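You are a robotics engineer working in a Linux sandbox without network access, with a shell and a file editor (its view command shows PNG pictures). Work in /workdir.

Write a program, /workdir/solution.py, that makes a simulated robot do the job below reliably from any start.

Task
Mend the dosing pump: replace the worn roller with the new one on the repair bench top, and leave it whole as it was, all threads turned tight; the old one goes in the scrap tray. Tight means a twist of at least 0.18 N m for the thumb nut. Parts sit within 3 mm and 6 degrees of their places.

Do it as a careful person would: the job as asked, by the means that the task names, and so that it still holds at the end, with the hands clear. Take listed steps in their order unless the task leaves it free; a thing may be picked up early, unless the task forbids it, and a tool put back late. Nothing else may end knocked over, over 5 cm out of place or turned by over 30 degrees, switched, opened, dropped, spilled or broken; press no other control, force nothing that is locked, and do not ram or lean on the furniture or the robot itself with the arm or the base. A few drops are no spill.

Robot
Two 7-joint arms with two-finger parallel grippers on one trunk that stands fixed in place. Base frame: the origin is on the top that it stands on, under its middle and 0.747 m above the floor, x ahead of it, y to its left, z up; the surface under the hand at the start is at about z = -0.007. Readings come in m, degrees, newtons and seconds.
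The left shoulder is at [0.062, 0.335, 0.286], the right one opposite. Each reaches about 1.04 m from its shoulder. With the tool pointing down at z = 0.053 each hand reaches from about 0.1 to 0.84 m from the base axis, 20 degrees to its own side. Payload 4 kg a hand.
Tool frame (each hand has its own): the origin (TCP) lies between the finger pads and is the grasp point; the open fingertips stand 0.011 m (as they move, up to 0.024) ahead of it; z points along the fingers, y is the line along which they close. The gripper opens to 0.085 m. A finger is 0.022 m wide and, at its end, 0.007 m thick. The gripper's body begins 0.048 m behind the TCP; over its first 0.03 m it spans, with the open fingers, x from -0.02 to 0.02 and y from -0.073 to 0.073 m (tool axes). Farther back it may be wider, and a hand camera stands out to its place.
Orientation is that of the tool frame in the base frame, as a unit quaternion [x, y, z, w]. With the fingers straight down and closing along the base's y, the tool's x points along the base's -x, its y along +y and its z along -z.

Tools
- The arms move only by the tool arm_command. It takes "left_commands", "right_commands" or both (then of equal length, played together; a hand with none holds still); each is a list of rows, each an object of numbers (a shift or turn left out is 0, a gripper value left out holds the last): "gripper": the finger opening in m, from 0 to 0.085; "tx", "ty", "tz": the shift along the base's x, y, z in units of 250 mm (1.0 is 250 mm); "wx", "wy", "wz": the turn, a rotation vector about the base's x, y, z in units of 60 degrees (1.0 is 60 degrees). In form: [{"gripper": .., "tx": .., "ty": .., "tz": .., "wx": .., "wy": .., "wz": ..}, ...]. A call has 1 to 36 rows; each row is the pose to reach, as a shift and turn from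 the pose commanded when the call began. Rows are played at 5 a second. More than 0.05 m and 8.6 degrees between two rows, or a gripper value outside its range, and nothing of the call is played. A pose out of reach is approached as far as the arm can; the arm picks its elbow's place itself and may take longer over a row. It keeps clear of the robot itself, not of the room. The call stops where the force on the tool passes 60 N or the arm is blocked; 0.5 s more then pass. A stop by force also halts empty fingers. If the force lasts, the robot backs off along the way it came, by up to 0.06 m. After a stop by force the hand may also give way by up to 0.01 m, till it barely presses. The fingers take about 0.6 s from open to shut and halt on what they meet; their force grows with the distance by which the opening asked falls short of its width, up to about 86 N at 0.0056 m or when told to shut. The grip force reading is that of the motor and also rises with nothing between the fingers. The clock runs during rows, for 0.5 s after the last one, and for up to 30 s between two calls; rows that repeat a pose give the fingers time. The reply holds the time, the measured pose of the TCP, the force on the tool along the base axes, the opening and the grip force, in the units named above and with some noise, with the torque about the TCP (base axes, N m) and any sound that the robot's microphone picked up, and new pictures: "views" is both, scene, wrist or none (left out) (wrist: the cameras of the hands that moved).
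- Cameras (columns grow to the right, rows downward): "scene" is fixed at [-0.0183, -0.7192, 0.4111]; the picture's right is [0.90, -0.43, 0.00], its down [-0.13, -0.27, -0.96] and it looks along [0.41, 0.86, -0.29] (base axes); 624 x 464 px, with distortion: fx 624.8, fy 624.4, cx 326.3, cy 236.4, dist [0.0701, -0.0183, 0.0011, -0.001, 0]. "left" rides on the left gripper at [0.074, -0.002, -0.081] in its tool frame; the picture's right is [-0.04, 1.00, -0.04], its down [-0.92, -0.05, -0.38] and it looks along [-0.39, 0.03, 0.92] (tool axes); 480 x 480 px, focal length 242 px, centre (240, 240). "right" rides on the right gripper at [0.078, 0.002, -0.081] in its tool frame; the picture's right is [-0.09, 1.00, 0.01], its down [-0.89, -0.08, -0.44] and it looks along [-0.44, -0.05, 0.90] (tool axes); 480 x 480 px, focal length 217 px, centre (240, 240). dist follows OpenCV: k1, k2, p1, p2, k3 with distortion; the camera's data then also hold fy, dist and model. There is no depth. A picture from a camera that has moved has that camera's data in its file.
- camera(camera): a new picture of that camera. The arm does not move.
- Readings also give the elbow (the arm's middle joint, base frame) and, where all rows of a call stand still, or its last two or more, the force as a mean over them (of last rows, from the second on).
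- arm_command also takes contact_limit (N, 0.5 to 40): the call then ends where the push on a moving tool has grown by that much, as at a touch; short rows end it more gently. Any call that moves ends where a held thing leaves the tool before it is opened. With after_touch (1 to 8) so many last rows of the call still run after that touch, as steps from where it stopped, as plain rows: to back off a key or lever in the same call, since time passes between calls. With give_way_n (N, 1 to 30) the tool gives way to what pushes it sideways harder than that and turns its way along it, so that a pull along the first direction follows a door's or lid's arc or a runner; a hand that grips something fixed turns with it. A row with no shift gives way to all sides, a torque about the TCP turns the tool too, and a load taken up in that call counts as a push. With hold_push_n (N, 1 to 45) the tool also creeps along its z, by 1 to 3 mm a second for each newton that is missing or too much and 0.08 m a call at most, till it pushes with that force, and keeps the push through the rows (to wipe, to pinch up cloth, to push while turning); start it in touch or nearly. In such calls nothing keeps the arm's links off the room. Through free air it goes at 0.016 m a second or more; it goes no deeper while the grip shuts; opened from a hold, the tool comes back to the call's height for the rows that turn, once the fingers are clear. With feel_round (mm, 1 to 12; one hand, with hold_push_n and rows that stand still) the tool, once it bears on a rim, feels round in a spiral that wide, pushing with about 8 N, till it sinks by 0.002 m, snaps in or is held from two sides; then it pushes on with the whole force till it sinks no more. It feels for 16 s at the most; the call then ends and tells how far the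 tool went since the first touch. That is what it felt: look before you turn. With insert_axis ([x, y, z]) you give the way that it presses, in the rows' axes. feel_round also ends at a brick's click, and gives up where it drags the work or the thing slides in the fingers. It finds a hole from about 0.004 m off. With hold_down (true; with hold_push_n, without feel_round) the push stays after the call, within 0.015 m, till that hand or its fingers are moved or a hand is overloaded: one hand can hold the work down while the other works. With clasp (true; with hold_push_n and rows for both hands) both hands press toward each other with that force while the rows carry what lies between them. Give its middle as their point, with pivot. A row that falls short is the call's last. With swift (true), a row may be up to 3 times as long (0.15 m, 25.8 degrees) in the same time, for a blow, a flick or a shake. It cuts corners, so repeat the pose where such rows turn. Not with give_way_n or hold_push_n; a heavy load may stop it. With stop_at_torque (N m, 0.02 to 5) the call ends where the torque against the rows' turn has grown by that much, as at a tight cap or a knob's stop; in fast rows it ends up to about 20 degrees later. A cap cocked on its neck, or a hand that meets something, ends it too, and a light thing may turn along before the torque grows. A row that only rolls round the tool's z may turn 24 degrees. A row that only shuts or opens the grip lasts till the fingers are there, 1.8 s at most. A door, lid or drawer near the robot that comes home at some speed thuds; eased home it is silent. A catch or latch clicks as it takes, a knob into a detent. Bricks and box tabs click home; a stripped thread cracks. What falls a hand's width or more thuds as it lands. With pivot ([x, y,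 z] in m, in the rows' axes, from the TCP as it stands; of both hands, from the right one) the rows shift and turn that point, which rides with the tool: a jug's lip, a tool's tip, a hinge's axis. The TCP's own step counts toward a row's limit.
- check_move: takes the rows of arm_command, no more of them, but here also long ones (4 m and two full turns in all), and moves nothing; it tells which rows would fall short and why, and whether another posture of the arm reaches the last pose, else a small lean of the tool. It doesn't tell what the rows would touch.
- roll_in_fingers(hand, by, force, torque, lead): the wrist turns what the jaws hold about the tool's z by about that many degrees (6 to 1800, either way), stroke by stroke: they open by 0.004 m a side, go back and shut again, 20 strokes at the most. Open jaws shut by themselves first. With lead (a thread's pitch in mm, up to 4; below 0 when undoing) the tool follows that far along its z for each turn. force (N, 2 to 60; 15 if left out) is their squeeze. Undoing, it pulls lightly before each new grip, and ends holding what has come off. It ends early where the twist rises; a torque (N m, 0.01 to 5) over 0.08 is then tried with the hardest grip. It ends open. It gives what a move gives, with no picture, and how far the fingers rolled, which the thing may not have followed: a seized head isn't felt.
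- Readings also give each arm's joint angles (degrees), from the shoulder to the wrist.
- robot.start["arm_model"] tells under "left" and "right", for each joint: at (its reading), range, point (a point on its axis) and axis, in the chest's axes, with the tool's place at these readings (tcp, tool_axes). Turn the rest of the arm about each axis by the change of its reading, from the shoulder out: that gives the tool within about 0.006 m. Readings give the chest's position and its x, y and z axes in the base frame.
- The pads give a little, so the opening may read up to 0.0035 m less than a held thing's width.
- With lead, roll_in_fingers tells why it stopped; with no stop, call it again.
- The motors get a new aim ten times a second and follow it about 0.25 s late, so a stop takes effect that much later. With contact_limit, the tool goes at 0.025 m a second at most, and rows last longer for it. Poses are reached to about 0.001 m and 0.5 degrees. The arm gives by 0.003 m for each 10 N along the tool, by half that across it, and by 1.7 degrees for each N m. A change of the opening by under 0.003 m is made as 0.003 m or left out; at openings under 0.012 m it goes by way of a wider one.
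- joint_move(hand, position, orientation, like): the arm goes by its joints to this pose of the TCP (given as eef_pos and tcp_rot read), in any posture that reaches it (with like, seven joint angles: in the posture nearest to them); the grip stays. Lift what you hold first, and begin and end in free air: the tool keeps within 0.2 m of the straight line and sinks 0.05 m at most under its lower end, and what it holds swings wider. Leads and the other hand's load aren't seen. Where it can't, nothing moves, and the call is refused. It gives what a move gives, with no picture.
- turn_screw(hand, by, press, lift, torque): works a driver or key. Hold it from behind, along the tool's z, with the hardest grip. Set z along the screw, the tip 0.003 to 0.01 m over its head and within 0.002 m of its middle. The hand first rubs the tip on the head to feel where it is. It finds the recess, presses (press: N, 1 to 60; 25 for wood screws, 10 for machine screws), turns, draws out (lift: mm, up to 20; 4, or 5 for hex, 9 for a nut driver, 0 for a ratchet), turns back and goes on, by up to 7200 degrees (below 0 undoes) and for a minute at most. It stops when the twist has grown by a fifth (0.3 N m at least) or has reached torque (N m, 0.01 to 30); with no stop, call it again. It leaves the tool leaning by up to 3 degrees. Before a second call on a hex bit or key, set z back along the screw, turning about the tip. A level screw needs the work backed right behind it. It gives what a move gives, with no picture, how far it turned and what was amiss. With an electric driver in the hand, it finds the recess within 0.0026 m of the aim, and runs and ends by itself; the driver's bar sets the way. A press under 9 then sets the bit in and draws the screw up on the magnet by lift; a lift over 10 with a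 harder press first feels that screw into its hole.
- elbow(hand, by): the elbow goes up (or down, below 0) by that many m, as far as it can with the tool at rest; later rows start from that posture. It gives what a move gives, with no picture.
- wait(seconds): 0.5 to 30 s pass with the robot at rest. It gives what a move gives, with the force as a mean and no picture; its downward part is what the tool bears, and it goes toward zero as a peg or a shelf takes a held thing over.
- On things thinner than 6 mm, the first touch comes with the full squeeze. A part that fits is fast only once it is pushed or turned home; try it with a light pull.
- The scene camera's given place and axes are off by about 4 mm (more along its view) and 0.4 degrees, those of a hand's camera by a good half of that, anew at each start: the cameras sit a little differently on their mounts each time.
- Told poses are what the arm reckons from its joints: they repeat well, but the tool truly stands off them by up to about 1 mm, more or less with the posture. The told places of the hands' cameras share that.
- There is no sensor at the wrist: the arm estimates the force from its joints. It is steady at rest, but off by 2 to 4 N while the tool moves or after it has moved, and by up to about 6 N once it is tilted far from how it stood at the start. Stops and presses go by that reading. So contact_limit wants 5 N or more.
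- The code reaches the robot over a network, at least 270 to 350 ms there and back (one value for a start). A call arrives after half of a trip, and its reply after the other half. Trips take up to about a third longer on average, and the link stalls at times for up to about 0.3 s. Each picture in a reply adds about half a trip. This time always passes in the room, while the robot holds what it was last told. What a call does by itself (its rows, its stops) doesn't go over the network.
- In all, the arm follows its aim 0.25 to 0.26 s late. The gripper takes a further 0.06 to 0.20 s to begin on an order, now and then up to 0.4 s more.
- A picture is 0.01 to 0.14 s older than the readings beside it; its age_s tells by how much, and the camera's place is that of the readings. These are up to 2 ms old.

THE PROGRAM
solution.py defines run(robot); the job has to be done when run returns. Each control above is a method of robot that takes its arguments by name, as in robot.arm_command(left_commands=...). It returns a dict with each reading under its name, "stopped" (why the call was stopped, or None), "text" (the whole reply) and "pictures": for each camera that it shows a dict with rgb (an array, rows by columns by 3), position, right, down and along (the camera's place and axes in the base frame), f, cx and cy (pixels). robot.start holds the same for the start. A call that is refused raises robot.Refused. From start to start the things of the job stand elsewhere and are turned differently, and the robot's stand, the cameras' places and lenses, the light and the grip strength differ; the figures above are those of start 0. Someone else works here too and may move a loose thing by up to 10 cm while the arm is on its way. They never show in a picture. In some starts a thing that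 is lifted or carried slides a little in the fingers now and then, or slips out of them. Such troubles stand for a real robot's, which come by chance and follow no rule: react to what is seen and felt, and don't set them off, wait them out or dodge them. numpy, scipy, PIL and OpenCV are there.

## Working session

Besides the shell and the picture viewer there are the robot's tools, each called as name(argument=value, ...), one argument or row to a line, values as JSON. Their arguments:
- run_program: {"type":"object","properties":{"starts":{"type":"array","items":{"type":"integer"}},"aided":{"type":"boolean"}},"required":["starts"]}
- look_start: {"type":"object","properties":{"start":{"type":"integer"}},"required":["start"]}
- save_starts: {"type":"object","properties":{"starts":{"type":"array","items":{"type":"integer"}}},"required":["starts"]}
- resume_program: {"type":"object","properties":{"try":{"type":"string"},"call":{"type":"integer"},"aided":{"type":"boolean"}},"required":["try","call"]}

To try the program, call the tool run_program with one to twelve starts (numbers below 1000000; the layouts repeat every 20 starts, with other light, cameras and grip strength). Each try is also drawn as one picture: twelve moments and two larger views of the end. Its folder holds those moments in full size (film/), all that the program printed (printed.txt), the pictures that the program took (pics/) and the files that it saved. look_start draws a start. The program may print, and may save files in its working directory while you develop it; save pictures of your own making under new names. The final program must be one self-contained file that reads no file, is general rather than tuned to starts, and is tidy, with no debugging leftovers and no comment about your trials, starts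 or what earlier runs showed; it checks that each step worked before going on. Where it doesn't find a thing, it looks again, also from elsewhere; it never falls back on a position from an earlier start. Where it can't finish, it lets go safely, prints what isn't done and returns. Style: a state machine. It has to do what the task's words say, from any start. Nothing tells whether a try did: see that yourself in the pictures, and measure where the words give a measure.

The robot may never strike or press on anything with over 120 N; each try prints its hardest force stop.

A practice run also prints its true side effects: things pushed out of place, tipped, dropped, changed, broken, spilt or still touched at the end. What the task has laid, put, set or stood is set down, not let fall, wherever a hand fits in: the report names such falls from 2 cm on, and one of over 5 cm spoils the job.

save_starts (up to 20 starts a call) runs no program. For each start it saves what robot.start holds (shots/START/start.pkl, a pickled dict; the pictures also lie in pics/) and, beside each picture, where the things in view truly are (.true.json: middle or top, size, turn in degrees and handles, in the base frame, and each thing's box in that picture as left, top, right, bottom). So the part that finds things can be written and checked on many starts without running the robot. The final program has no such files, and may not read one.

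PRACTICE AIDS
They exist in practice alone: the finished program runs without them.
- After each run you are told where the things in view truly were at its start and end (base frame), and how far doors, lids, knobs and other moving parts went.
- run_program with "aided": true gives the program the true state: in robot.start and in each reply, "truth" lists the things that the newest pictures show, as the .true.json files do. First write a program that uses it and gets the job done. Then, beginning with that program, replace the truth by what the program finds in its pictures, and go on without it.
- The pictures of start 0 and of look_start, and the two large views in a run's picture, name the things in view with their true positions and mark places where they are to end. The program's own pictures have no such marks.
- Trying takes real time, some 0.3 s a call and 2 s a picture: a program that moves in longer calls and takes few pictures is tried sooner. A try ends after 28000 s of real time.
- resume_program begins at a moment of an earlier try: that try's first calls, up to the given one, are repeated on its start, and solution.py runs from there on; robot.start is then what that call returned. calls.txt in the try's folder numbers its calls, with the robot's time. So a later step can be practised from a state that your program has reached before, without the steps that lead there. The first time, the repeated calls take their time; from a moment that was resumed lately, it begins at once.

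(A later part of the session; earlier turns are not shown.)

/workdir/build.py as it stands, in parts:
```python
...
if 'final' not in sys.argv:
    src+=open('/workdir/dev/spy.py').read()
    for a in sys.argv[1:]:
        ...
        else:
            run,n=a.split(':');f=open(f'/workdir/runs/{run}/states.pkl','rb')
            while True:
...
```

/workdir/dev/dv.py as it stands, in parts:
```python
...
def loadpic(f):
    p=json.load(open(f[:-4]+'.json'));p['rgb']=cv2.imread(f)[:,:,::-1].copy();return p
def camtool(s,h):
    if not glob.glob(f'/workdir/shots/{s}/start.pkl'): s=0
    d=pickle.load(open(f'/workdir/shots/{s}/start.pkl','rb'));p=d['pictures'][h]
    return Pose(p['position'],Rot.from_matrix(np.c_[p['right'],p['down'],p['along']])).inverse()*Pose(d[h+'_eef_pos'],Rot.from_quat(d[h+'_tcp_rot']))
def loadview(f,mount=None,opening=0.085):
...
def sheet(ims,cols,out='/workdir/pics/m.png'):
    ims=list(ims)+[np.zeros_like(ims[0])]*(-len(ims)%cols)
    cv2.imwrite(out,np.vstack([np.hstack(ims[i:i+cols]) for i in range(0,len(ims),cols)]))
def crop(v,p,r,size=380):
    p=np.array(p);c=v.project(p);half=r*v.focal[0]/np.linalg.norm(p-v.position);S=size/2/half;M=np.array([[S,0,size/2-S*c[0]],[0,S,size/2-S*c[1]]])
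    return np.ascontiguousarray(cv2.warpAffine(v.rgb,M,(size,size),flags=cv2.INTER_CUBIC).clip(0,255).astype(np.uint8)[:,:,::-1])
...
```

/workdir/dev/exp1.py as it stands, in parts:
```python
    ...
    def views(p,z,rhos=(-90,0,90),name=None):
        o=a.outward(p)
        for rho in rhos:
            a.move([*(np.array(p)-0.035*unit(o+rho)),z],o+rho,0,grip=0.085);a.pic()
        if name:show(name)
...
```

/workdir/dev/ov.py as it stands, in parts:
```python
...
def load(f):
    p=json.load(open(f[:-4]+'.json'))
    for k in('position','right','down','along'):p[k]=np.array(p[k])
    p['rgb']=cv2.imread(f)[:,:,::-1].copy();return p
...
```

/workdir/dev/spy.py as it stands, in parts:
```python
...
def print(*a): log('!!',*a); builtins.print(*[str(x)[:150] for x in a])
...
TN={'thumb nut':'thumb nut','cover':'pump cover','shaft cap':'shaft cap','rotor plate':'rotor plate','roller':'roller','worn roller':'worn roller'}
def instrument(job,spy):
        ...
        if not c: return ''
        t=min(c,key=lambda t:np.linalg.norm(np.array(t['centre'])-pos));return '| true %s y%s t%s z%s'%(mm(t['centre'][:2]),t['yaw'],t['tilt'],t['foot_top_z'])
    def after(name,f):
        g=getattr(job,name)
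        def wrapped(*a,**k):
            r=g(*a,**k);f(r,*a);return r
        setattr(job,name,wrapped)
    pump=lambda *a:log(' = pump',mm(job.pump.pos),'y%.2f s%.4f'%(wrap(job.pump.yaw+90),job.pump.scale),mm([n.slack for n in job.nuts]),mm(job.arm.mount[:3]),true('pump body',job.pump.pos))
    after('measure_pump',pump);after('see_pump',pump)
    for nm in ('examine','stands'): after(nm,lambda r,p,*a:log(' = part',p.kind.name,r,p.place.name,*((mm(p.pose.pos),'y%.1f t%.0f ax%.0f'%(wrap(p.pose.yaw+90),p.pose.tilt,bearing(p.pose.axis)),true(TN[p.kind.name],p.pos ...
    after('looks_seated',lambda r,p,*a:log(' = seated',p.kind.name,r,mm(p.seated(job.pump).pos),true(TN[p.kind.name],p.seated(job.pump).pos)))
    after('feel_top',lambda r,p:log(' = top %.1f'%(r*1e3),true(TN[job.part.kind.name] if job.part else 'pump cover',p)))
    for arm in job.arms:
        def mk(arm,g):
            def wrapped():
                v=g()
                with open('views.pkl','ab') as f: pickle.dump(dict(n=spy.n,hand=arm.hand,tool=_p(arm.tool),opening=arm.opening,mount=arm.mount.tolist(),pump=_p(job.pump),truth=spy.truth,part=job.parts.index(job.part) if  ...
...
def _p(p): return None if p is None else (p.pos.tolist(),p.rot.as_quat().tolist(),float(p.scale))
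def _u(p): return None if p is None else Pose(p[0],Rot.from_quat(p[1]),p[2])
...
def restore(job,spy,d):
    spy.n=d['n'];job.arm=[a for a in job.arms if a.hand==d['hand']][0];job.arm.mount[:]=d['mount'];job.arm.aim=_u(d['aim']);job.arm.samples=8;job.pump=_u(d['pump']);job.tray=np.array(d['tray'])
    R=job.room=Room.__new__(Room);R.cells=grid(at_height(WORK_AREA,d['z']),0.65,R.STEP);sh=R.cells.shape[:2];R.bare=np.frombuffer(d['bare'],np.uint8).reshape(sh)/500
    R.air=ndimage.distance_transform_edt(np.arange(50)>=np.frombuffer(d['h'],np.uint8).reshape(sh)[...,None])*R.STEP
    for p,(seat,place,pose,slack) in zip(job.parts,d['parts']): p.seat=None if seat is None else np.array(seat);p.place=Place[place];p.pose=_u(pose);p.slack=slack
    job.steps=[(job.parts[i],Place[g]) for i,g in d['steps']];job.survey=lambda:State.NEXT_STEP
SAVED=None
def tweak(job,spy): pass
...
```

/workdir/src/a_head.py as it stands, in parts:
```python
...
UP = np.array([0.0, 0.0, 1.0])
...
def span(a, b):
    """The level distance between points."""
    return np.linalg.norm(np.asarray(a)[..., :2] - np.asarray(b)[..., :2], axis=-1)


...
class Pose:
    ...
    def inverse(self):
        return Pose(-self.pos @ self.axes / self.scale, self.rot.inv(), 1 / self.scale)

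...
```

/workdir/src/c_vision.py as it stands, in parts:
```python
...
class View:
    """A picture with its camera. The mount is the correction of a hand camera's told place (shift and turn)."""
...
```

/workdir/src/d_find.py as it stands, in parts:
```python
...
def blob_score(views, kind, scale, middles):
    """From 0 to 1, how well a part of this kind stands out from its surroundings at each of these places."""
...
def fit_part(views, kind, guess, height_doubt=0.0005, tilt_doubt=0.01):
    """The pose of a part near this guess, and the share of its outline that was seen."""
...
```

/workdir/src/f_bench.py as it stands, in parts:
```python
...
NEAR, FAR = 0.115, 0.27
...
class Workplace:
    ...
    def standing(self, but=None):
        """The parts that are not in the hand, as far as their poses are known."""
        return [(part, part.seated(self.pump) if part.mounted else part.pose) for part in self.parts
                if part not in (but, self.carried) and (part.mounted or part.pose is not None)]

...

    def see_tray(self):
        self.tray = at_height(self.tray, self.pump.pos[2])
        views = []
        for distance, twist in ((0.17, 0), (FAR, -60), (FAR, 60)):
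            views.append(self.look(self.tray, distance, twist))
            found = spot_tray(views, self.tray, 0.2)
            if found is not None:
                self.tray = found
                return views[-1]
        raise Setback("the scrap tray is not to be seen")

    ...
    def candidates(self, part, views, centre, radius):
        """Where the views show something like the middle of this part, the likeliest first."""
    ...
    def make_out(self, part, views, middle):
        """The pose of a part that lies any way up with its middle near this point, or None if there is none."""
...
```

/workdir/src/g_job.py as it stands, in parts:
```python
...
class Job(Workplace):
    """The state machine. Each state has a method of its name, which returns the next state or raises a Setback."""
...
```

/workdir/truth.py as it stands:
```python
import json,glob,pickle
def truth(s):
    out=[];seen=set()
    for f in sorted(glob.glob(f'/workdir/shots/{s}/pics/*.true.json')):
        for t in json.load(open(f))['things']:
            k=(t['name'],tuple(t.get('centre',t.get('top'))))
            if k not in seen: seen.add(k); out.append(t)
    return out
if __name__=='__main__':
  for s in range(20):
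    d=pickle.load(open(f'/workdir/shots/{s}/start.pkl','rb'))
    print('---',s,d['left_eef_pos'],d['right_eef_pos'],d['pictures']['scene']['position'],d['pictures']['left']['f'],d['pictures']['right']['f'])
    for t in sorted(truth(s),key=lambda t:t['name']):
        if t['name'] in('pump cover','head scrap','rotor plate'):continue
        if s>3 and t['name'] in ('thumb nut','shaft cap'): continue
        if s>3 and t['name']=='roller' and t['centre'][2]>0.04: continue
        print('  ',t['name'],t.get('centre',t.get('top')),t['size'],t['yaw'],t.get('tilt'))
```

```bash
cd /workdir && for r in runs/016_*; do echo == $r; grep " = " $r/log.txt | tail -3 | cut -c1-150; sed -n '/>>/,$p' $r/log.txt | awk '/^>>|^!!/{printf "\n%s |",$0;next}{for(i=1;i<=NF;i++) if($i~/^q/) printf " %s%s%s",($2~/adopt/?"ADOPT":""),$i,($0~/out of reach/?"(OOR)":"")}'; done
```

```text
== runs/016_start51
 = pump [525.4 96.3 -1.6] y-172.40 s0.9908 [0.6 -0.3 0.2] [0.9 -3.2 -2.2] | true [525.0 98.0] y-172.0 t0 z[-0.001, 0.115]
 = pump [525.2 96.2 -1.6] y-172.45 s0.9908 [0.6 -0.3 0.2] [0.9 -3.2 -2.2] | true [525.0 98.0] y-172.0 t0 z[-0.001, 0.115]
 = part roller True ASTRAY [394.1 55.0 -1.8] y90.0 t0 ax12 | true [394.0 55.0] y-15.0 t0 z[-0.001, 0.025]

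>> reach 0.74 twist 76 pitch 30 cost 10.7 then 55 left 52 | q50,76,51,38,-20,71,-77 q47,78,51,28,-20,78,-82 q-9,53,-8,137,-1,-65,7 q2,34,8,92,-5,54,6
>> reach 0.35 twist -33 pitch 15 cost 5.0 then -35 left 27 | q-31,30,-20,134,-1,6,43 q5,70,5,41,-4,105,2 q6,32,4,97,-3,51,3
>> reach 0.25 twist 39 pitch -5 cost 7.2 then -35 left 47 | q20,25,6,137,-14,23,-20 q5,70,5,41,-4,104,2 q6,32,4,97,-3,51,3
>> reach 0.60 twist -128 pitch -25 cost 3.3 then 52 left 0 | q37,44,-22,86,48,54,80 q40,49,-18,90,56,46,74 q10,46,-0,82,0,52,4 q-4,48,-2,136,1,-56,2 q-2,34,1,92,-0,53,1
>> reach 0.34 twist 81 pitch -25 cost 2.1 then 52 left 0 | q10,37,-2,117,-30,44,-35 q-2,48,1,136,2,-56,-1 q-4,34,-2,92,2,53,-1
>> reach 0.52 twist 100 pitch -25 cost 2.5 then 52 left 0 | q-7,47,6,90,-38,53,-57 q-2,48,1,136,2,-56,-1 q-4,34,-2,92,2,53,-1
>> reach 0.41 twist -7 pitch 20 cost 4.4 then -35 left 22 | q-11,30,-7,132,5,-2,6 q3,70,-1,41,1,105,0 q1,32,-3,97,2,51,-1
>> reach 0.37 twist -26 pitch 20 cost 4.6 then -35 left 22 | q26,31,-22,138,20,-3,17 q4,70,3,41,-2,105,1 q4,32,2,97,-1,51,2
>> reach 0.67 twist 29 pitch 25 cost 4.1 then -35 left 17 | q40,51,19,83,-0,27,-36 q4,69,3,41,-2,104,2 q4,32,2,97,-1,51,2
>> reach 0.50 twist -36 pitch 0 cost 2.9 then 55 left 22 | q33,43,-17,95,17,44,23 q-2,51,1,137,2,-63,-1 q-4,35,-3,92,2,53,-1
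>> reach 0.76 twist 42 pitch 15 cost 6.3 then 55 left 37 | q35,68,11,37,1,65,-47 q-2,51,2,137,2,-64,-2 q-5,34,-4,92,2,53,-1
>> reach 0.31 twist 59 pitch -25 cost 2.0 then 52 left 0 | q13,38,-7,115,-16,47,-29 q3,48,8,136,5,-56,-7 q-7,35,-8,92,6,54,-4
>> reach 0.45 twist -57 pitch -20 cost 2.1 then 55 left 2 | q3,47,-14,90,27,62,27 q1,51,5,138,3,-64,-4 q-7,35,-7,92,5,53,-4
>> reach 0.35 twist -43 pitch -25 cost 2.0 then 52 left 0 | q42,46,-24,102,32,64,5 q7,48,13,136,7,-56,-12 q-8,35,-10,92,7,53,-6 q12,16,-21,76,6,90,-4
!! The pump is mended and the worn roller is scrapped. |== runs/016_start59
 = part roller False ASTRAY [552.3 -125.3 0.7] y-13.4 t90 ax73 | true [531.0 -27.0] y-18.0 t0 z[0.055, 0.08]
 = part roller False ASTRAY [552.3 -125.3 0.7] y-13.4 t90 ax73 | true [531.0 -27.0] y-18.0 t0 z[0.055, 0.08]
 = part roller True ASTRAY [791.7 -9.2 -8.2] y90.0 t0 ax-146 | true [791.0 -9.0] y72.0 t0 z[-0.009, 0.016]

>> reach 0.69 twist 32 pitch 0 cost 2.9 then 55 left 22 | q8,75,-53,36,51,82,16 q-27,73,-56,134,161,72,-121 q-21,53,-64,88,50,71,-38
>> reach 0.55 twist -46 pitch 45 cost 2.7 then -32 left 0 | q0,68,-58,110,109,88,-143 q-13,73,-49,49,38,103,-20 q-34,46,-60,98,45,63,-38
>> reach 0.75 twist 64 pitch 45 cost 2.7 then -32 left 0 | q2,74,-21,44,151,-60,-82 q-14,75,-54,49,42,105,-22 q-35,49,-65,98,48,66,-41
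>> reach 0.46 twist 85 pitch 0 cost 3.0 then 55 left 22 | q-23,66,-73,101,68,70,31 q-29,77,-61,134,159,74,-116 q-23,58,-73,88,57,77,-43
>> reach 0.71 twist -37 pitch 0 cost 4.0 then 55 left 22 | q14,79,-59,25,57,88,-49 q-31,80,-64,133,158,75,-111 q-24,60,-76,88,59,79,-44
>> reach 0.31 twist 50 pitch 0 cost 2.9 then 55 left 22 | q2,65,-82,130,74,69,-27 q-11,40,-115,92,37,104,-0 ADOPTq33,15,-1,76,0,90,0 q36,29,-17,131,22,22,29 q10,52,-2,135,1,-62,2 q12,36,0,90,-0,55,1
>> reach 0.66 twist -19 pitch 25 cost 4.4 then -35 left 17 | q38,49,16,89,-5,20,-20 q12,72,2,37,-1,106,1 q11,33,0,96,-0,51,1
>> reach 0.39 twist 69 pitch 45 cost 2.7 then -32 left 0 | q-21,50,-21,119,130,-37,-29 q3,65,1,51,-1,96,1 q2,31,0,100,0,50,1
>> reach 0.67 twist -2 pitch 0 cost 2.8 then 55 left 22 | q15,65,-1,44,1,71,-2 q12,52,1,135,2,-62,-1 q10,36,-2,90,2,54,-0
>> reach 0.41 twist -82 pitch -25 cost 2.1 then 52 left 0 | q10,42,0,106,-31,48,-39 q14,49,3,133,3,-54,-3 q9,36,-5,90,4,55,-2
>> reach 0.46 twist 42 pitch -25 cost 2.0 then 52 left 0 | q15,53,-9,79,21,71,21 q15,49,4,134,3,-55,-4 q7,36,-8,90,6,55,-4
>> reach 0.34 twist -86 pitch -25 cost 2.1 then 52 left 0 | q-15,37,-2,120,-35,40,-34 q17,49,7,134,4,-55,-6 q7,36,-8,90,5,54,-4
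>> reach 0.52 twist 52 pitch -20 cost 4.7 then 55 left 2 | q18,54,-13,71,25,73,30 q18,52,8,135,4,-62,-7 q7,36,-8,90,6,54,-4
>> reach 0.57 twist -70 pitch -25 cost 2.1 then 52 left 0 | q6,60,-1,62,-20,73,-48 q18,49,8,134,5,-55,-7 q7,36,-8,89,6,55,-4 q22,15,-16,76,4,90,-3
!! The pump is mended and the worn roller is scrapped. |
```

```bash
cd /workdir && cat >> dev/dv.py <<'E'
_sp=open('/workdir/dev/spy.py').read()
exec(_sp[_sp.index('def _p('):_sp.index('SAVED=None')]);exec(re.search(r'TN=.*',_sp).group(0))
def mm(v): return '['+' '.join('%.1f'%(x*1000) for x in np.ravel(v))+']'
def pkls(f):
    out=[];f=open(f,'rb')
    try:
        while True: out.append(pickle.load(f))
    except EOFError: return out
class Rec:
    def __init__(s,run):
        s.run=run;s.V=pkls(f'/workdir/runs/{run}/views.pkl');s.S=pkls(f'/workdir/runs/{run}/states.pkl')
        fs=[f for f in sorted(glob.glob(f'/workdir/runs/{run}/pics/*.png'),key=lambda f:int(f.split('/')[-1].split('_')[0])) if '/000_' not in f and 'scene' not in f]
        P=[np.array(json.load(open(f[:-4]+'.json'))['position']) for f in fs];i=0
        for d in s.V:
            while np.linalg.norm(_u(d['tool']).inverse()(P[i])-(0.076,0,-0.081))>0.02:i+=1
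            d['file']=fs[i];i+=1
    def view(s,i): d=s.V[i];return View(loadpic(d['file']),np.array(s.V[max(i,min(11,len(s.V)-1))]['mount']) if d['hand']==s.S[0]['hand'] else None,_u(d['tool']),d['opening'])
    def job(s,i):
        d=s.V[i];R=type('R',(),dict(start=pickle.load(open('/workdir/shots/0/start.pkl','rb')),Refused=Exception))();job=Job(R);restore(job,R,dict([x for x in s.S if x['n']<=d['n']][-1],parts=d['parts'],pump=d['pump']));job.part=job.parts[d['part']];return job
    def groups(s,who):
        """first index of each run of three views taken by who"""
        out=[];i=0
        while i<len(s.V)-2:
            w=[x for x in s.V[i]['who'] if x in('examine','find','stands','see_pump','see_tray','inspect')]
            if w and w[-1]==who: out.append(i);i+=3 if who in('examine','find','inspect') else 1
            else:i+=1
        return out
    def true(s,i,job):
        p=job.part;T=[t for d in s.V[i:i+3] for t in d['truth'] if t['name']==TN[p.kind.name]]
        return [t for t in T if all(np.linalg.norm(np.array(t['centre'])-pose(p.kind.height/2*UP))>0.012 for o,pose in job.standing(p) if o.kind is p.kind)][:1]
E
cat > dev/t9.py <<'E'
exec(open('/workdir/dev/dv.py').read())
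ims=[]
for run in sys.argv[1:]:
    R=Rec(run)
    for i in R.groups('examine'):
        job=R.job(i);p=job.part;vs=[R.view(i+k) for k in range(3)];place=vs[1].tool((0.045,0,NEAR));t=time.time()
        c=job.candidates(p,vs,place,0.04)[:2];res=[]
        for m in c:
            pose=job.make_out(p,vs,m);res.append((mm(m),'%.2f'%blob_score(vs,p.kind,job.pump.scale,m[None])[0],pose and (mm(pose(p.kind.height/2*UP)),round(pose.tilt),'%.2f'%fit_part(vs,p.kind,pose)[1])))
            if pose: break
        T=R.true(i,job);near=T and span(T[0]['centre'],place)<0.05
        ok=bool(c and pose)==bool(near) and (not near or np.linalg.norm(pose(p.kind.height/2*UP)-T[0]['centre'])<(0.016 if p.kind.lobes else 0.005))
        print('ok ' if ok else 'BAD',run,i,p.kind.name,res,T and (T[0]['centre'],T[0]['tilt']),'%.1fs'%(time.time()-t))
        if not near or not ok: ims+=[crop(v,c[0] if c else place,0.05,200) for v in vs]
if ims: sheet(ims[:36],9)
E
python3 dev/t9.py 014_start48 014_start54 016_start59
```

```text
ok  014_start48 11 roller [('[592.7 -19.6 4.6]', '0.65', ('[592.5 -21.1 7.0]', 0, '0.93'))] ([0.593, -0.021, 0.008], 0) 0.6s
ok  014_start48 18 roller [('[517.0 4.2 82.2]', '0.19', None)] ([0.494, -0.038, 0.106], 0) 0.4s
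BAD 014_start48 21 roller [('[492.8 -43.1 101.3]', '0.44', ('[494.1 -39.0 104.5]', 3, '0.93'))] ([0.494, -0.038, 0.106], 0) 0.4s
BAD 014_start48 29 roller [('[444.3 -143.1 4.6]', '0.64', ('[442.8 -142.9 7.2]', 0, '0.96'))] [] 0.3s
ok  014_start48 36 roller [('[463.3 -119.0 4.6]', '0.67', ('[462.4 -117.2 4.8]', 90, '0.98'))] ([0.463, -0.117, 0.005], 90) 0.6s
ok  014_start54 11 roller [('[372.6 -37.7 8.0]', '0.62', ('[370.7 -38.6 12.0]', 0, '0.90'))] ([0.371, -0.039, 0.012], 0) 0.7s
ok  014_start54 18 roller [('[206.8 -17.0 8.0]', '0.62', ('[205.7 -17.2 12.3]', 0, '0.95'))] ([0.206, -0.018, 0.012], 0) 0.4s
ok  014_start54 25 roller [('[403.0 42.4 8.0]', '0.30', None)] ([0.472, 0.013, 0.123], 0) 0.7s
ok  014_start54 28 roller [('[586.8 -66.1 8.0]', '0.23', None)] ([0.472, 0.013, 0.123], 0) 0.6s
ok  014_start54 34 roller [('[555.0 81.9 8.0]', '0.13', None)] ([0.472, 0.013, 0.123], 0) 0.6s
ok  014_start54 37 roller [('[434.3 -102.2 8.0]', '0.17', None), ('[450.3 -74.2 8.0]', '0.21', None)] ([0.472, 0.013, 0.123], 0) 1.2s
ok  014_start54 43 roller [('[471.5 13.4 128.7]', '0.61', ('[471.4 12.4 123.1]', 1, '0.86'))] ([0.472, 0.013, 0.123], 0) 0.4s
ok  014_start54 51 roller [('[402.6 41.5 8.0]', '0.29', None), ('[430.6 57.5 8.0]', '0.13', None)] ([0.474, 0.03, 0.123], 0) 1.2s
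ok  014_start54 54 roller [('[586.9 -66.2 8.0]', '0.20', None)] ([0.474, 0.03, 0.123], 0) 0.5s
ok  014_start54 60 roller [('[558.1 81.6 8.0]', '0.16', None)] ([0.474, 0.03, 0.123], 0) 0.5s
ok  014_start54 63 roller [('[430.6 -102.2 8.0]', '0.18', None), ('[450.6 -74.2 8.0]', '0.20', None)] ([0.474, 0.03, 0.123], 0) 1.2s
ok  014_start54 69 roller [('[475.0 29.4 128.7]', '0.63', ('[473.0 30.6 123.8]', 0, '0.94'))] ([0.474, 0.03, 0.123], 0) 0.3s
ok  014_start54 79 thumb nut [('[385.9 -92.5 20.0]', '0.69', ('[373.0 -101.2 9.3]', 77, '0.81'))] ([0.374, -0.101, 0.009], 79) 0.8s
ok  014_start54 85 thumb nut [('[463.7 263.8 20.0]', '0.70', None), ('[483.7 267.8 8.0]', '0.69', ('[466.2 262.9 9.6]', 77, '0.88'))] ([0.467, 0.263, 0.009], 79) 0.8s
ok  016_start59 11 roller [('[508.1 -30.7 100.7]', '0.57', None), ('[464.1 -42.7 61.6]', '0.30', None)] ([0.791, -0.009, 0.004], 0) 0.7s
ok  016_start59 14 roller [('[553.2 -118.3 1.3]', '0.19', None), ('[513.2 -106.3 1.3]', '0.16', None)] ([0.791, -0.009, 0.004], 0) 1.1s
ok  016_start59 20 roller [('[472.8 30.1 110.5]', '0.17', None), ('[464.8 54.1 1.3]', '0.16', None)] ([0.791, -0.009, 0.004], 0) 0.8s
BAD 016_start59 23 roller [('[552.0 -117.6 1.3]', '0.30', ('[555.9 -113.3 0.7]', 90, '0.55'))] ([0.791, -0.009, 0.004], 0) 0.5s
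ok  016_start59 29 roller [('[518.8 -110.9 1.3]', '0.19', None), ('[462.8 -94.9 1.3]', '0.17', None)] ([0.791, -0.009, 0.004], 0) 1.3s
ok  016_start59 32 roller [('[418.9 -74.8 1.3]', '0.26', None), ('[478.9 -110.8 1.3]', '0.19', None)] ([0.791, -0.009, 0.004], 0) 1.2s
ok  016_start59 38 roller [('[549.7 -118.6 1.3]', '0.16', None), ('[569.7 -78.6 1.3]', '0.12', None)] ([0.791, -0.009, 0.004], 0) 1.2s
ok  016_start59 41 roller [('[570.5 0.2 110.5]', '0.19', None), ('[558.5 28.2 1.3]', '0.16', None)] ([0.791, -0.009, 0.004], 0) 0.8s
ok  016_start59 47 roller [('[577.5 -55.5 1.3]', '0.16', None), ('[549.5 -111.5 1.3]', '0.15', None)] ([0.791, -0.009, 0.004], 0) 1.1s
ok  016_start59 50 roller [('[498.3 -103.0 1.3]', '0.20', None), ('[522.3 -111.0 1.3]', '0.18', None)] ([0.791, -0.009, 0.004], 0) 1.3s
ok  016_start59 56 roller [('[793.5 -10.3 1.3]', '0.59', ('[791.7 -9.2 4.3]', 0, '0.99'))] ([0.791, -0.009, 0.004], 0) 0.3s
```

View /workdir/pics/m.png

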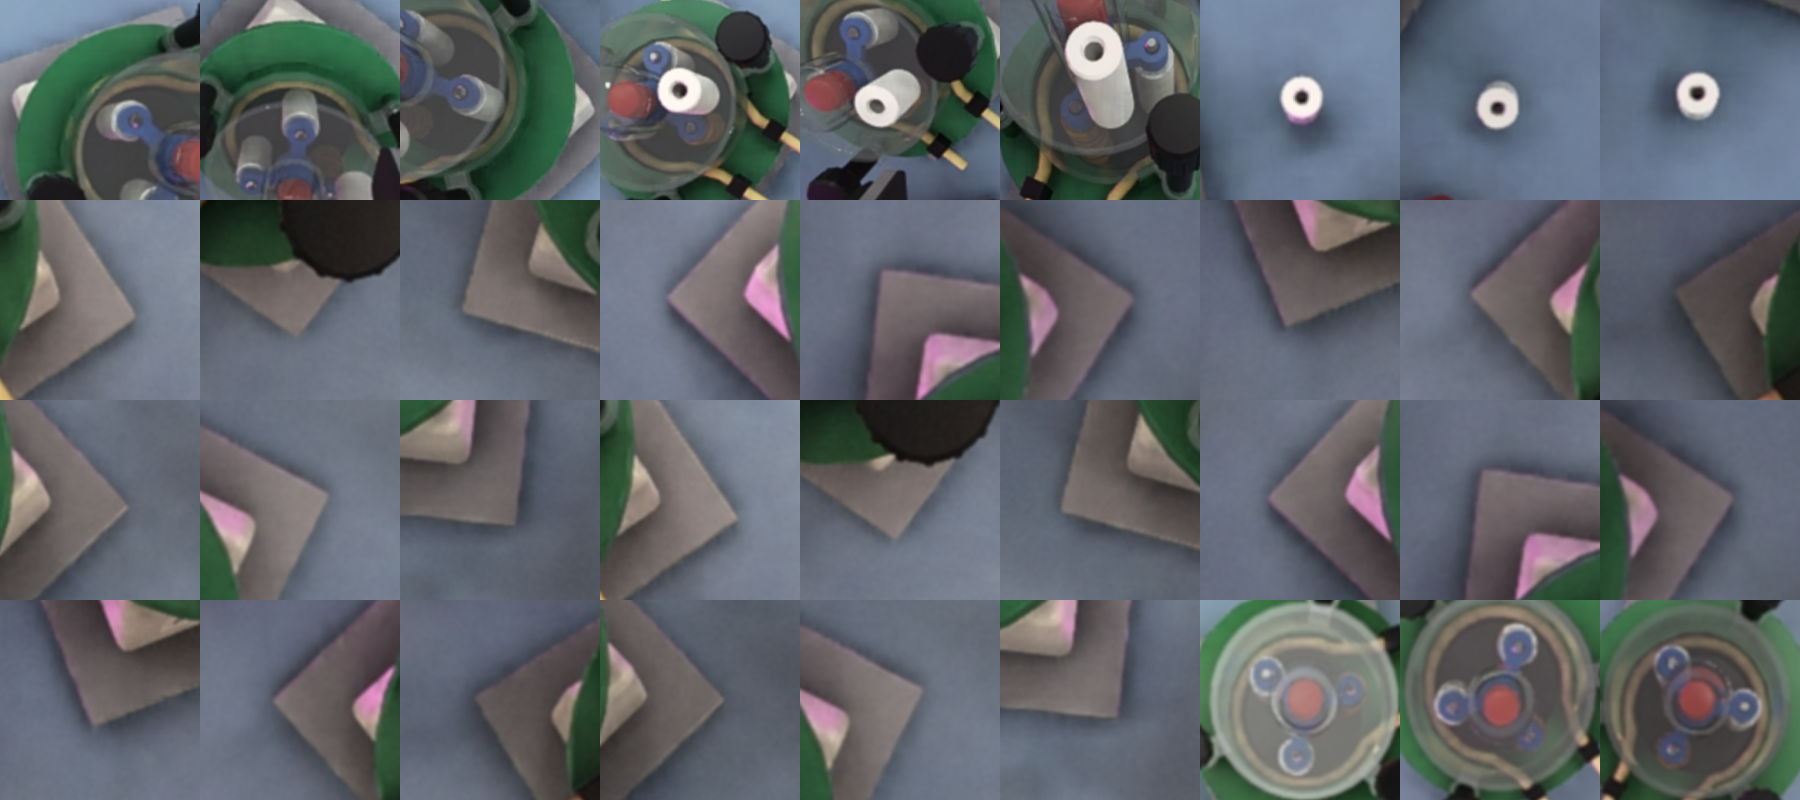

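```bash
cd /workdir && wc -l src/*.py && cat src/a_head.py src/b_model.py src/c_vision.py
```

```text
  140 src/a_head.py
   56 src/b_model.py
  195 src/c_vision.py
  144 src/d_find.py
  139 src/e_arm.py
  312 src/f_bench.py
  470 src/g_job.py
 1456 total
"""Mend the dosing pump: swap the worn roller for the new one and put the pump together again.

One arm does the work, guided by its hand camera and by touch. Lengths are in m and angles in degrees. The sizes of
the pump and its parts are those of a pump of scale 1; place, height, turn and scale are measured at every start.
"""
from enum import Enum, auto

import cv2
import numpy as np
from scipy import ndimage
from scipy.optimize import least_squares
from scipy.spatial.transform import Rotation as Rot


# ----------------------------------------------------------------------------------------------------------------------
# Geometry
# ----------------------------------------------------------------------------------------------------------------------

UP = np.array([0.0, 0.0, 1.0])
FLIP = Rot.from_euler("x", 180, degrees=True)


def wrap(angle, period=360.0):
    return (angle + period / 2) % period - period / 2


def unit(angle):
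    """The level unit vector with this bearing."""
    return np.array([np.cos(np.radians(angle)), np.sin(np.radians(angle)), 0.0])


def bearing(vector):
    return float(np.degrees(np.arctan2(vector[1], vector[0])))


def span(a, b):
    """The level distance between points."""
    return np.linalg.norm(np.asarray(a)[..., :2] - np.asarray(b)[..., :2], axis=-1)


def at_height(point, z):
    return np.array([point[0], point[1], z])


def ramp(value, low, high):
    return np.clip((value - low) / (high - low), 0.0, 1.0)


def turn(yaw):
    return Rot.from_euler("z", yaw, degrees=True)


def grid(centre, radius, step):
    """Points on a level square round the centre, as rows by columns by 3."""
    ticks = np.arange(-radius, radius + step / 2, step)
    x, y = np.meshgrid(ticks, ticks, indexing="ij")
    return np.stack([x, y, 0 * x], axis=-1) + centre


class Pose:
    """Place, orientation and scale of a thing; its origin is the middle of its foot."""

    def __init__(self, pos, rot=None, scale=1.0):
        self.pos = np.array(pos, float)
        self.rot = Rot.identity() if rot is None else rot
        self.scale = scale
        self.axes = self.rot.as_matrix()

    def __call__(self, points):
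        return self.pos + self.scale * np.asarray(points) @ self.axes.T

    def __mul__(self, inner):
        return Pose(self(inner.pos), self.rot * inner.rot, self.scale * inner.scale)

    def inverse(self):
        return Pose(-self.pos @ self.axes / self.scale, self.rot.inv(), 1 / self.scale)

    def at(self, height):
        return Pose(at_height(self.pos, height), self.rot, self.scale)

    def raised(self, by):
        return self.at(self.pos[2] + by)

    def turned(self, by):
        return Pose(self.pos, turn(by) * self.rot, self.scale)

    @property
    def axis(self):
        return self.axes[:, 2]

    @property
    def yaw(self):
        return bearing(self.axes[:, 0])

    @property
    def tilt(self):
        return float(np.degrees(np.arccos(np.clip(self.axis[2], -1, 1))))


class Solid:
    """An upright cylinder at a, or the hull of two equal ones at a and b."""

    def __init__(self, radius, low, high, a=(0.0, 0.0), b=None):
        self.radius, self.low, self.high = radius, low, high
        self.a = np.array(a[:2], float)
        self.b = self.a if b is None else np.array(b[:2], float)
        angles = np.linspace(0, 2 * np.pi, 72 if radius > 0.03 else 28, endpoint=False)
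        ring = radius * np.c_[np.cos(angles), np.sin(angles), 0 * angles]
        ends = [self.a] if b is None else [self.a, self.b]
        self.corners = np.vstack([ring + at_height(end, z) for end in ends for z in (low, high)])

    def distance(self, points):
        line = self.b - self.a
        share = np.clip((points[..., :2] - self.a) @ line / max(line @ line, 1e-12), 0, 1)
        aside = span(points, self.a + share[..., None] * line) - self.radius
        above = np.maximum(points[..., 2] - self.high, self.low - points[..., 2])
        return np.hypot(np.maximum(aside, 0), np.maximum(above, 0)) + np.minimum(np.maximum(aside, above), 0)


def tool_rot(heading, pitch=0.0):
    """Fingers down and the hand camera toward the heading; pitch leans the fingertips toward the heading."""
    return Rot.from_euler("ZXY", [heading, 180.0, pitch], degrees=True)


def tool_pitch(tool):
    return float(np.degrees(np.arcsin(tool.axes[2, 0])))


def tool_at(point, anchor, heading, pitch=0.0):
    """The pose of the tool that brings the anchor, a place in the tool frame, to this point."""
    rot = tool_rot(heading, pitch)
    return Pose(point - rot.apply(anchor), rot)


def fingertip(opening):
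    """How far the fingertips stand ahead of the TCP at this opening."""
    link = 0.0571
    return 0.0245 - link + np.sqrt(link ** 2 - (opening / 2 - 0.005) ** 2)


# ----------------------------------------------------------------------------------------------------------------------
# The pump and its parts. The pump's x points from its shaft toward the tube's ends.
# ----------------------------------------------------------------------------------------------------------------------

STUDS = [0.063 * unit(angle) for angle in (180, 60, -60)]
PINS = [0.0255 * unit(angle) for angle in (0, 120, -120)]
DECK = [Solid(0.0731, 0.0555, 0.0608)]
TUBE_ENDS = [Solid(0.0033, 0.0678, 0.0688, (0.068, side * 0.0215), (0.0837, side * 0.0215)) for side in (1, -1)]
FITTINGS = ([Solid(0.006, 0.061, 0.074, (0.057, side * 0.0215), (0.063, side * 0.0215)) for side in (1, -1)]
            + [Solid(0.004, 0.063, 0.093, stud) for stud in STUDS])
PUMP_BODY = ([Solid(0.074, 0.0, 0.061), Solid(0.048, 0.0, 0.07), Solid(0.004, 0.0, 0.117)] + TUBE_ENDS + FITTINGS
             + [Solid(0.02, 0.0, 0.05, (0.046, y), (-0.046, -y)) for y in (0.046, -0.046)]
             + [Solid(0.003, 0.0, 0.097, pin) for pin in PINS])
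PUMP_BULK = [Solid(0.08, 0.0, 0.095), Solid(0.05, 0.0, 0.128)]
PUMP_HEIGHT = 0.127
NUT_TOP = 0.041
THREAD_LEAD = 0.001
THREAD_LENGTH = 0.007
TRAY_BULK = Solid(0.07, 0.0, 0.032)
TRAY_FLOOR = 0.004


class Kind:
    """What the parts of one kind look like and how they are held.

    The fingers hold a part by its top end, with their tips at the height hold over its foot. Entry is the way from the
    first touch of its pin to its seat. Its shade shows at the radius core from its middle, and no more at the radius
    halo. A part with lobes has three of them; the others are round.
    """

    def __init__(self, name, solids, shade, core, halo, width, hold, entry, lobes=(), contrast=20.0, lying_tilt=90):
        self.name, self.solids, self.lobes = name, list(solids) + list(lobes), list(lobes)
        self.shade, self.core, self.halo, self.contrast = shade, core, halo, contrast
        self.width, self.hold, self.entry, self.lying_tilt = width, hold, entry, lying_tilt
        self.corners = np.vstack([solid.corners for solid in self.solids])
        self.height = self.corners[:, 2].max()
        self.middle = UP * (solids[0].low + solids[0].high) / 2
        self.radius = np.linalg.norm(self.corners - self.middle, axis=1).max()


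NUT = Kind("thumb nut", [Solid(0.01235, 0.028, 0.0387), Solid(0.006, 0.0, 0.028)],
           "dark shade", core=0.005, halo=0.04, width=0.0244, hold=0.03, entry=0.007, lying_tilt=77)
COVER = Kind("cover", [Solid(0.0486, 0.0, 0.028), Solid(0.0168, 0.028, 0.053)],
             "haze shade", core=0.042, halo=0.055, width=0.0332, hold=0.038, entry=0.019, contrast=2.0,
             lobes=[Solid(0.009, 0.001, 0.005, stud) for stud in STUDS])
CAP = Kind("shaft cap", [Solid(0.0084, 0.0, 0.014)],
           "red shade", core=0.0056, halo=0.019, width=0.0167, hold=0.003, entry=0.009)
PLATE = Kind("rotor plate", [Solid(0.0102, 0.0, 0.016)],
             "blue shade", core=0.007, halo=0.042, width=0.0204, hold=0.008, entry=0.026,
             lobes=[Solid(0.0075, 0.0, 0.004, pin) for pin in PINS] + [Solid(0.004, 0.0, 0.004, b=pin) for pin in PINS])
ROLLER = Kind("roller", [Solid(0.0099, 0.0, 0.0255)],
              "pale shade", core=0.007, halo=0.024, width=0.0194, hold=0.014, entry=0.032)
WORN = Kind("worn roller", ROLLER.solids,
            "orange shade", core=0.007, halo=0.024, width=0.0194, hold=0.014, entry=0.032)


# ----------------------------------------------------------------------------------------------------------------------
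# Pictures
# ----------------------------------------------------------------------------------------------------------------------

def ratio(a, b):
    return np.log((a + 6) / (b + 6))


# Shades fall across the outline of a thing; colours tell from 0 to 1 whether a pixel belongs to it.
CHANNELS = {
    "green shade": lambda r, g, b: g - (r + b) / 2,
    "warm shade": lambda r, g, b: r - b,
    "pale shade": lambda r, g, b: r - 0.7 * b,
    "haze shade": lambda r, g, b: 100 * ratio(r, b),
    "red shade": lambda r, g, b: r - (g + b) / 2,
    "orange shade": lambda r, g, b: np.minimum(r - g, g - b),
    "blue shade": lambda r, g, b: b - (r + g) / 2 - 0.3 * r,
    "dark shade": lambda r, g, b: -np.maximum(g, b),
    "green": lambda r, g, b: ramp(np.minimum(ratio(g, r), ratio(g, b)), 0.08, 0.22),
    "red": lambda r, g, b: ramp(ratio(r, g), 0.45, 0.75) * ramp(ratio(g, b) - 0.4 * ratio(r, g), 0.35, 0.1)
    * ramp(ratio(r, b), 0.3, 0.6) * ramp(r, 35, 60),
}


class View:
    """A picture with its camera. The mount is the correction of a hand camera's told place (shift and turn)."""

    def __init__(self, picture, mount=None, tool=None, opening=0.085):
        self.rgb = cv2.GaussianBlur(np.asarray(picture["rgb"], np.float32), (0, 0), 0.7)
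        self.position = np.array(picture["position"], float)
        self.axes = np.c_[picture["right"], picture["down"], picture["along"]]
        self.focal = np.array([picture["f"], picture.get("fy", picture["f"])])
        self.centre = np.array([picture["cx"], picture["cy"]]) - 0.5
        self.dist = picture.get("dist")
        self.mount = np.zeros(6) if mount is None else mount
        self.tool = tool
        self.maps = {"open": self._open_area(opening)}

    def _open_area(self, opening):
        """Where the picture shows the room rather than the gripper."""
        area = np.ones(self.rgb.shape[:2], np.float32)
        if self.tool is None:
            return area
        half, tip = opening / 2, fingertip(opening)
        pad = [(0.012, half, tip + 0.001), (0.012, half + 0.016, tip + 0.001),
               (0.012, half, tip - 0.04), (0.012, half + 0.022, tip - 0.04)]
        link = [(0.017, half - 0.002, tip - 0.034), (0.017, half + 0.03, tip - 0.034),
                (0.021, 0.004, -0.07), (0.021, 0.078, -0.05), (0.021, 0.078, -0.08)]
        palm = [(0.04, 0.0, -0.06), (0.04, 0.05, -0.06), (0.04, 0.0, -0.085), (0.04, 0.05, -0.085)]
        for side in (1, -1):
            for shape in (pad, link, palm):
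                pixels = self.project(self.tool([(face * x, side * y, z) for x, y, z in shape for face in (1, -1)]))
                cv2.fillConvexPoly(area, cv2.convexHull(np.clip(pixels, -5e3, 5e3).round().astype(np.int32)), 0.0)
        return cv2.erode(area, np.ones((3, 3) if self.mount.any() else (15, 15)))

    def project(self, points, mount=None):
        mount = self.mount if mount is None else mount
        local = (np.asarray(points) - self.position) @ self.axes - mount[:3]
        local = local - np.cross(mount[3:], local)
        flat = np.where(local[..., 2:] > 1e-3, local[..., :2] / np.maximum(local[..., 2:], 1e-3), 30.0)
        if self.dist is not None:
            radial = np.minimum((flat ** 2).sum(axis=-1, keepdims=True), 1.0)
            flat = flat * (1 + self.dist[0] * radial + self.dist[1] * radial ** 2 + self.dist[4] * radial ** 3)
        return self.centre + self.focal * flat

    def map(self, name):
        if name not in self.maps:
            self.maps[name] = CHANNELS[name](*np.moveaxis(self.rgb, -1, 0)).astype(np.float32)
        return self.maps[name]

    def sample(self, name, pixels):
        return ndimage.map_coordinates(self.map(name), [pixels[..., 1], pixels[..., 0]], order=1, cval=0.0)

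    def shows(self, pixels):
        return self.sample("open", pixels) > 0.99

    def seen(self, name, points):
        """The channel's value at these points of the room, and whether they are in view."""
        pixels = self.project(points)
        shown = self.shows(pixels)
        return self.sample(name, pixels) * shown, shown


def mean_seen(views, name, points, doubt=1e-3):
    """The mean of a channel over the views that show each point; doubt counts as so many views that show nothing."""
    values, shown = zip(*(view.seen(name, points) for view in views))
    return np.sum(values, axis=0) / (np.sum(shown, axis=0) + doubt)


def hull(view, pose, solid):
    """A solid's outline: its corners in the thing's frame and in the picture, and its sides' outward normals."""
    pixels = view.project(pose(solid.corners))
    order = cv2.convexHull(pixels.astype(np.float32), returnPoints=False)[:, 0]
    pixels = pixels[order]
    sides = np.roll(pixels, -1, axis=0) - pixels
    normals = np.c_[sides[:, 1], -sides[:, 0]] / (np.linalg.norm(sides, axis=1, keepdims=True) + 1e-9)
    return solid.corners[order], pixels, normals


def covered(pixels, outline, margin):
    _, corners, normals = outline
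    if len(corners) < 3:
        return np.zeros(pixels.shape[:-1], bool)
    return (pixels @ normals.T - (corners * normals).sum(axis=1)).max(axis=-1) < margin


def contour(view, pose, solids, screens=()):
    """Evenly spaced points on the outline of a thing, with their normals, but for those that a screen hides."""
    outlines = [hull(view, pose, solid) for solid in solids]
    hiding = [hull(view, other, solid) for other, others in screens for solid in others]
    points, directions = [], []
    for outline in outlines:
        corners, pixels, normals = outline
        ends = np.r_[0, np.cumsum(np.linalg.norm(np.roll(pixels, -1, axis=0) - pixels, axis=1) + 1e-9)]
        marks = np.linspace(0, ends[-1], int(np.clip(ends[-1] / 1.5, 1, 200)), endpoint=False)
        side = np.searchsorted(ends, marks, side="right") - 1
        share = ((marks - ends[side]) / np.diff(ends)[side])[:, None]
        spots = corners[side] * (1 - share) + np.roll(corners, -1, axis=0)[side] * share
        where = view.project(pose(spots))
        keep = view.shows(where + 2 * normals[side]) & view.shows(where - normals[side])
        for other in outlines + hiding:
            if other is not outline:
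                keep &= ~covered(where, other, 1.5)
        points.append(spots[keep])
        directions.append(normals[side][keep])
    return np.vstack(points), np.vstack(directions)


def find_edges(view, shade, pixels, normals, reach):
    """How far along each normal the shade falls most steeply, and how steep that is."""
    steps = np.arange(-reach - 1.5, reach + 1.75, 0.5)
    probes = pixels[:, None] + steps[:, None] * normals[:, None]
    profile, shown = view.sample(shade, probes), view.shows(probes)
    fall = (profile[:, :-4] - profile[:, 4:]) * (shown[:, :-4] & shown[:, 4:])
    steps = steps[2:-2]
    best = np.argmax((fall * (1 - 0.4 * (steps / reach) ** 2))[:, 1:-1], axis=1) + 1
    before, peak, after = (fall[np.arange(len(best)), best + k] for k in (-1, 0, 1))
    shift = (after - before) / np.maximum(2 * peak - before - after, 1e-3) / 4
    return steps[best] + np.clip(shift, -0.5, 0.5), peak * (np.abs(shift) < 1.0)


def fit_outlines(views, scene, guess, spread, reaches=(8, 4, 2, 2), contrast=12.0):
    """Fit parameters so that the outlines of a scene lie on the edges in the views.

    scene(parameters) gives the things as (pose, solids, shade) and a camera mount or None. Things hide each other's
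    outlines where they overlap; one without a shade only hides. Returns the parameters and, for each thing with a
    shade, the share of its outline that lies on an edge.
    """
    guess, spread = np.array(guess, float), np.array(spread, float)
    state, support = np.zeros(len(guess)), None
    for reach in reaches:
        things, mount = scene(guess + state * spread)
        marks = []
        for index, (pose, solids, shade) in enumerate(things):
            screens = [thing[:2] for thing in things[:index]]
            for view in views if shade else ():
                points, normals = contour(view, pose, solids, screens)
                if len(points):
                    pixels = view.project(pose(points), mount)
                    offsets, steepness = find_edges(view, shade, pixels, normals, reach)
                    goals = (pixels * normals).sum(axis=1) + offsets
                    marks.append((index, view, points, normals, goals, ramp(steepness, contrast / 3, contrast)))
        if not marks:
            return guess, [0.0 for thing in things if thing[2]]

        def misses(trial):
            placed, trial_mount = scene(guess + trial * spread)
            return [(view.project(placed[index][0](points), trial_mount) * normals).sum(axis=1) - goals
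                    for index, view, points, normals, goals, _ in marks]

        def residuals(trial):
            miss = np.concatenate(misses(trial)) / (0.25 * reach)
            weight = np.concatenate([mark[-1] for mark in marks])
            return np.r_[0.6 * weight * np.sign(miss) * np.sqrt(np.log1p(miss ** 2)), trial]

        state = least_squares(residuals, state, method="lm", ftol=1e-3, max_nfev=10 * len(state) + 10).x
        found, total = np.zeros(len(things)), np.zeros(len(things))
        for mark, miss in zip(marks, misses(state)):
            found[mark[0]] += (mark[-1] * ramp(np.abs(miss), 1.6, 0.8)).sum()
            total[mark[0]] += len(miss)
        support = [found[k] / max(total[k], 12) for k, thing in enumerate(things) if thing[2]]
    return guess + state * spread, support


def outline_strength(views, pose, solids, shade, screens=()):
    """How far the shade falls across the outline of a thing, on average."""
    falls = [np.zeros(1)]
    for view in views:
        points, normals = contour(view, pose, solids, screens)
        pixels = view.project(pose(points))
        falls.append(view.sample(shade, pixels - normals) - view.sample(shade, pixels + normals))
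    return np.concatenate(falls).mean()
```

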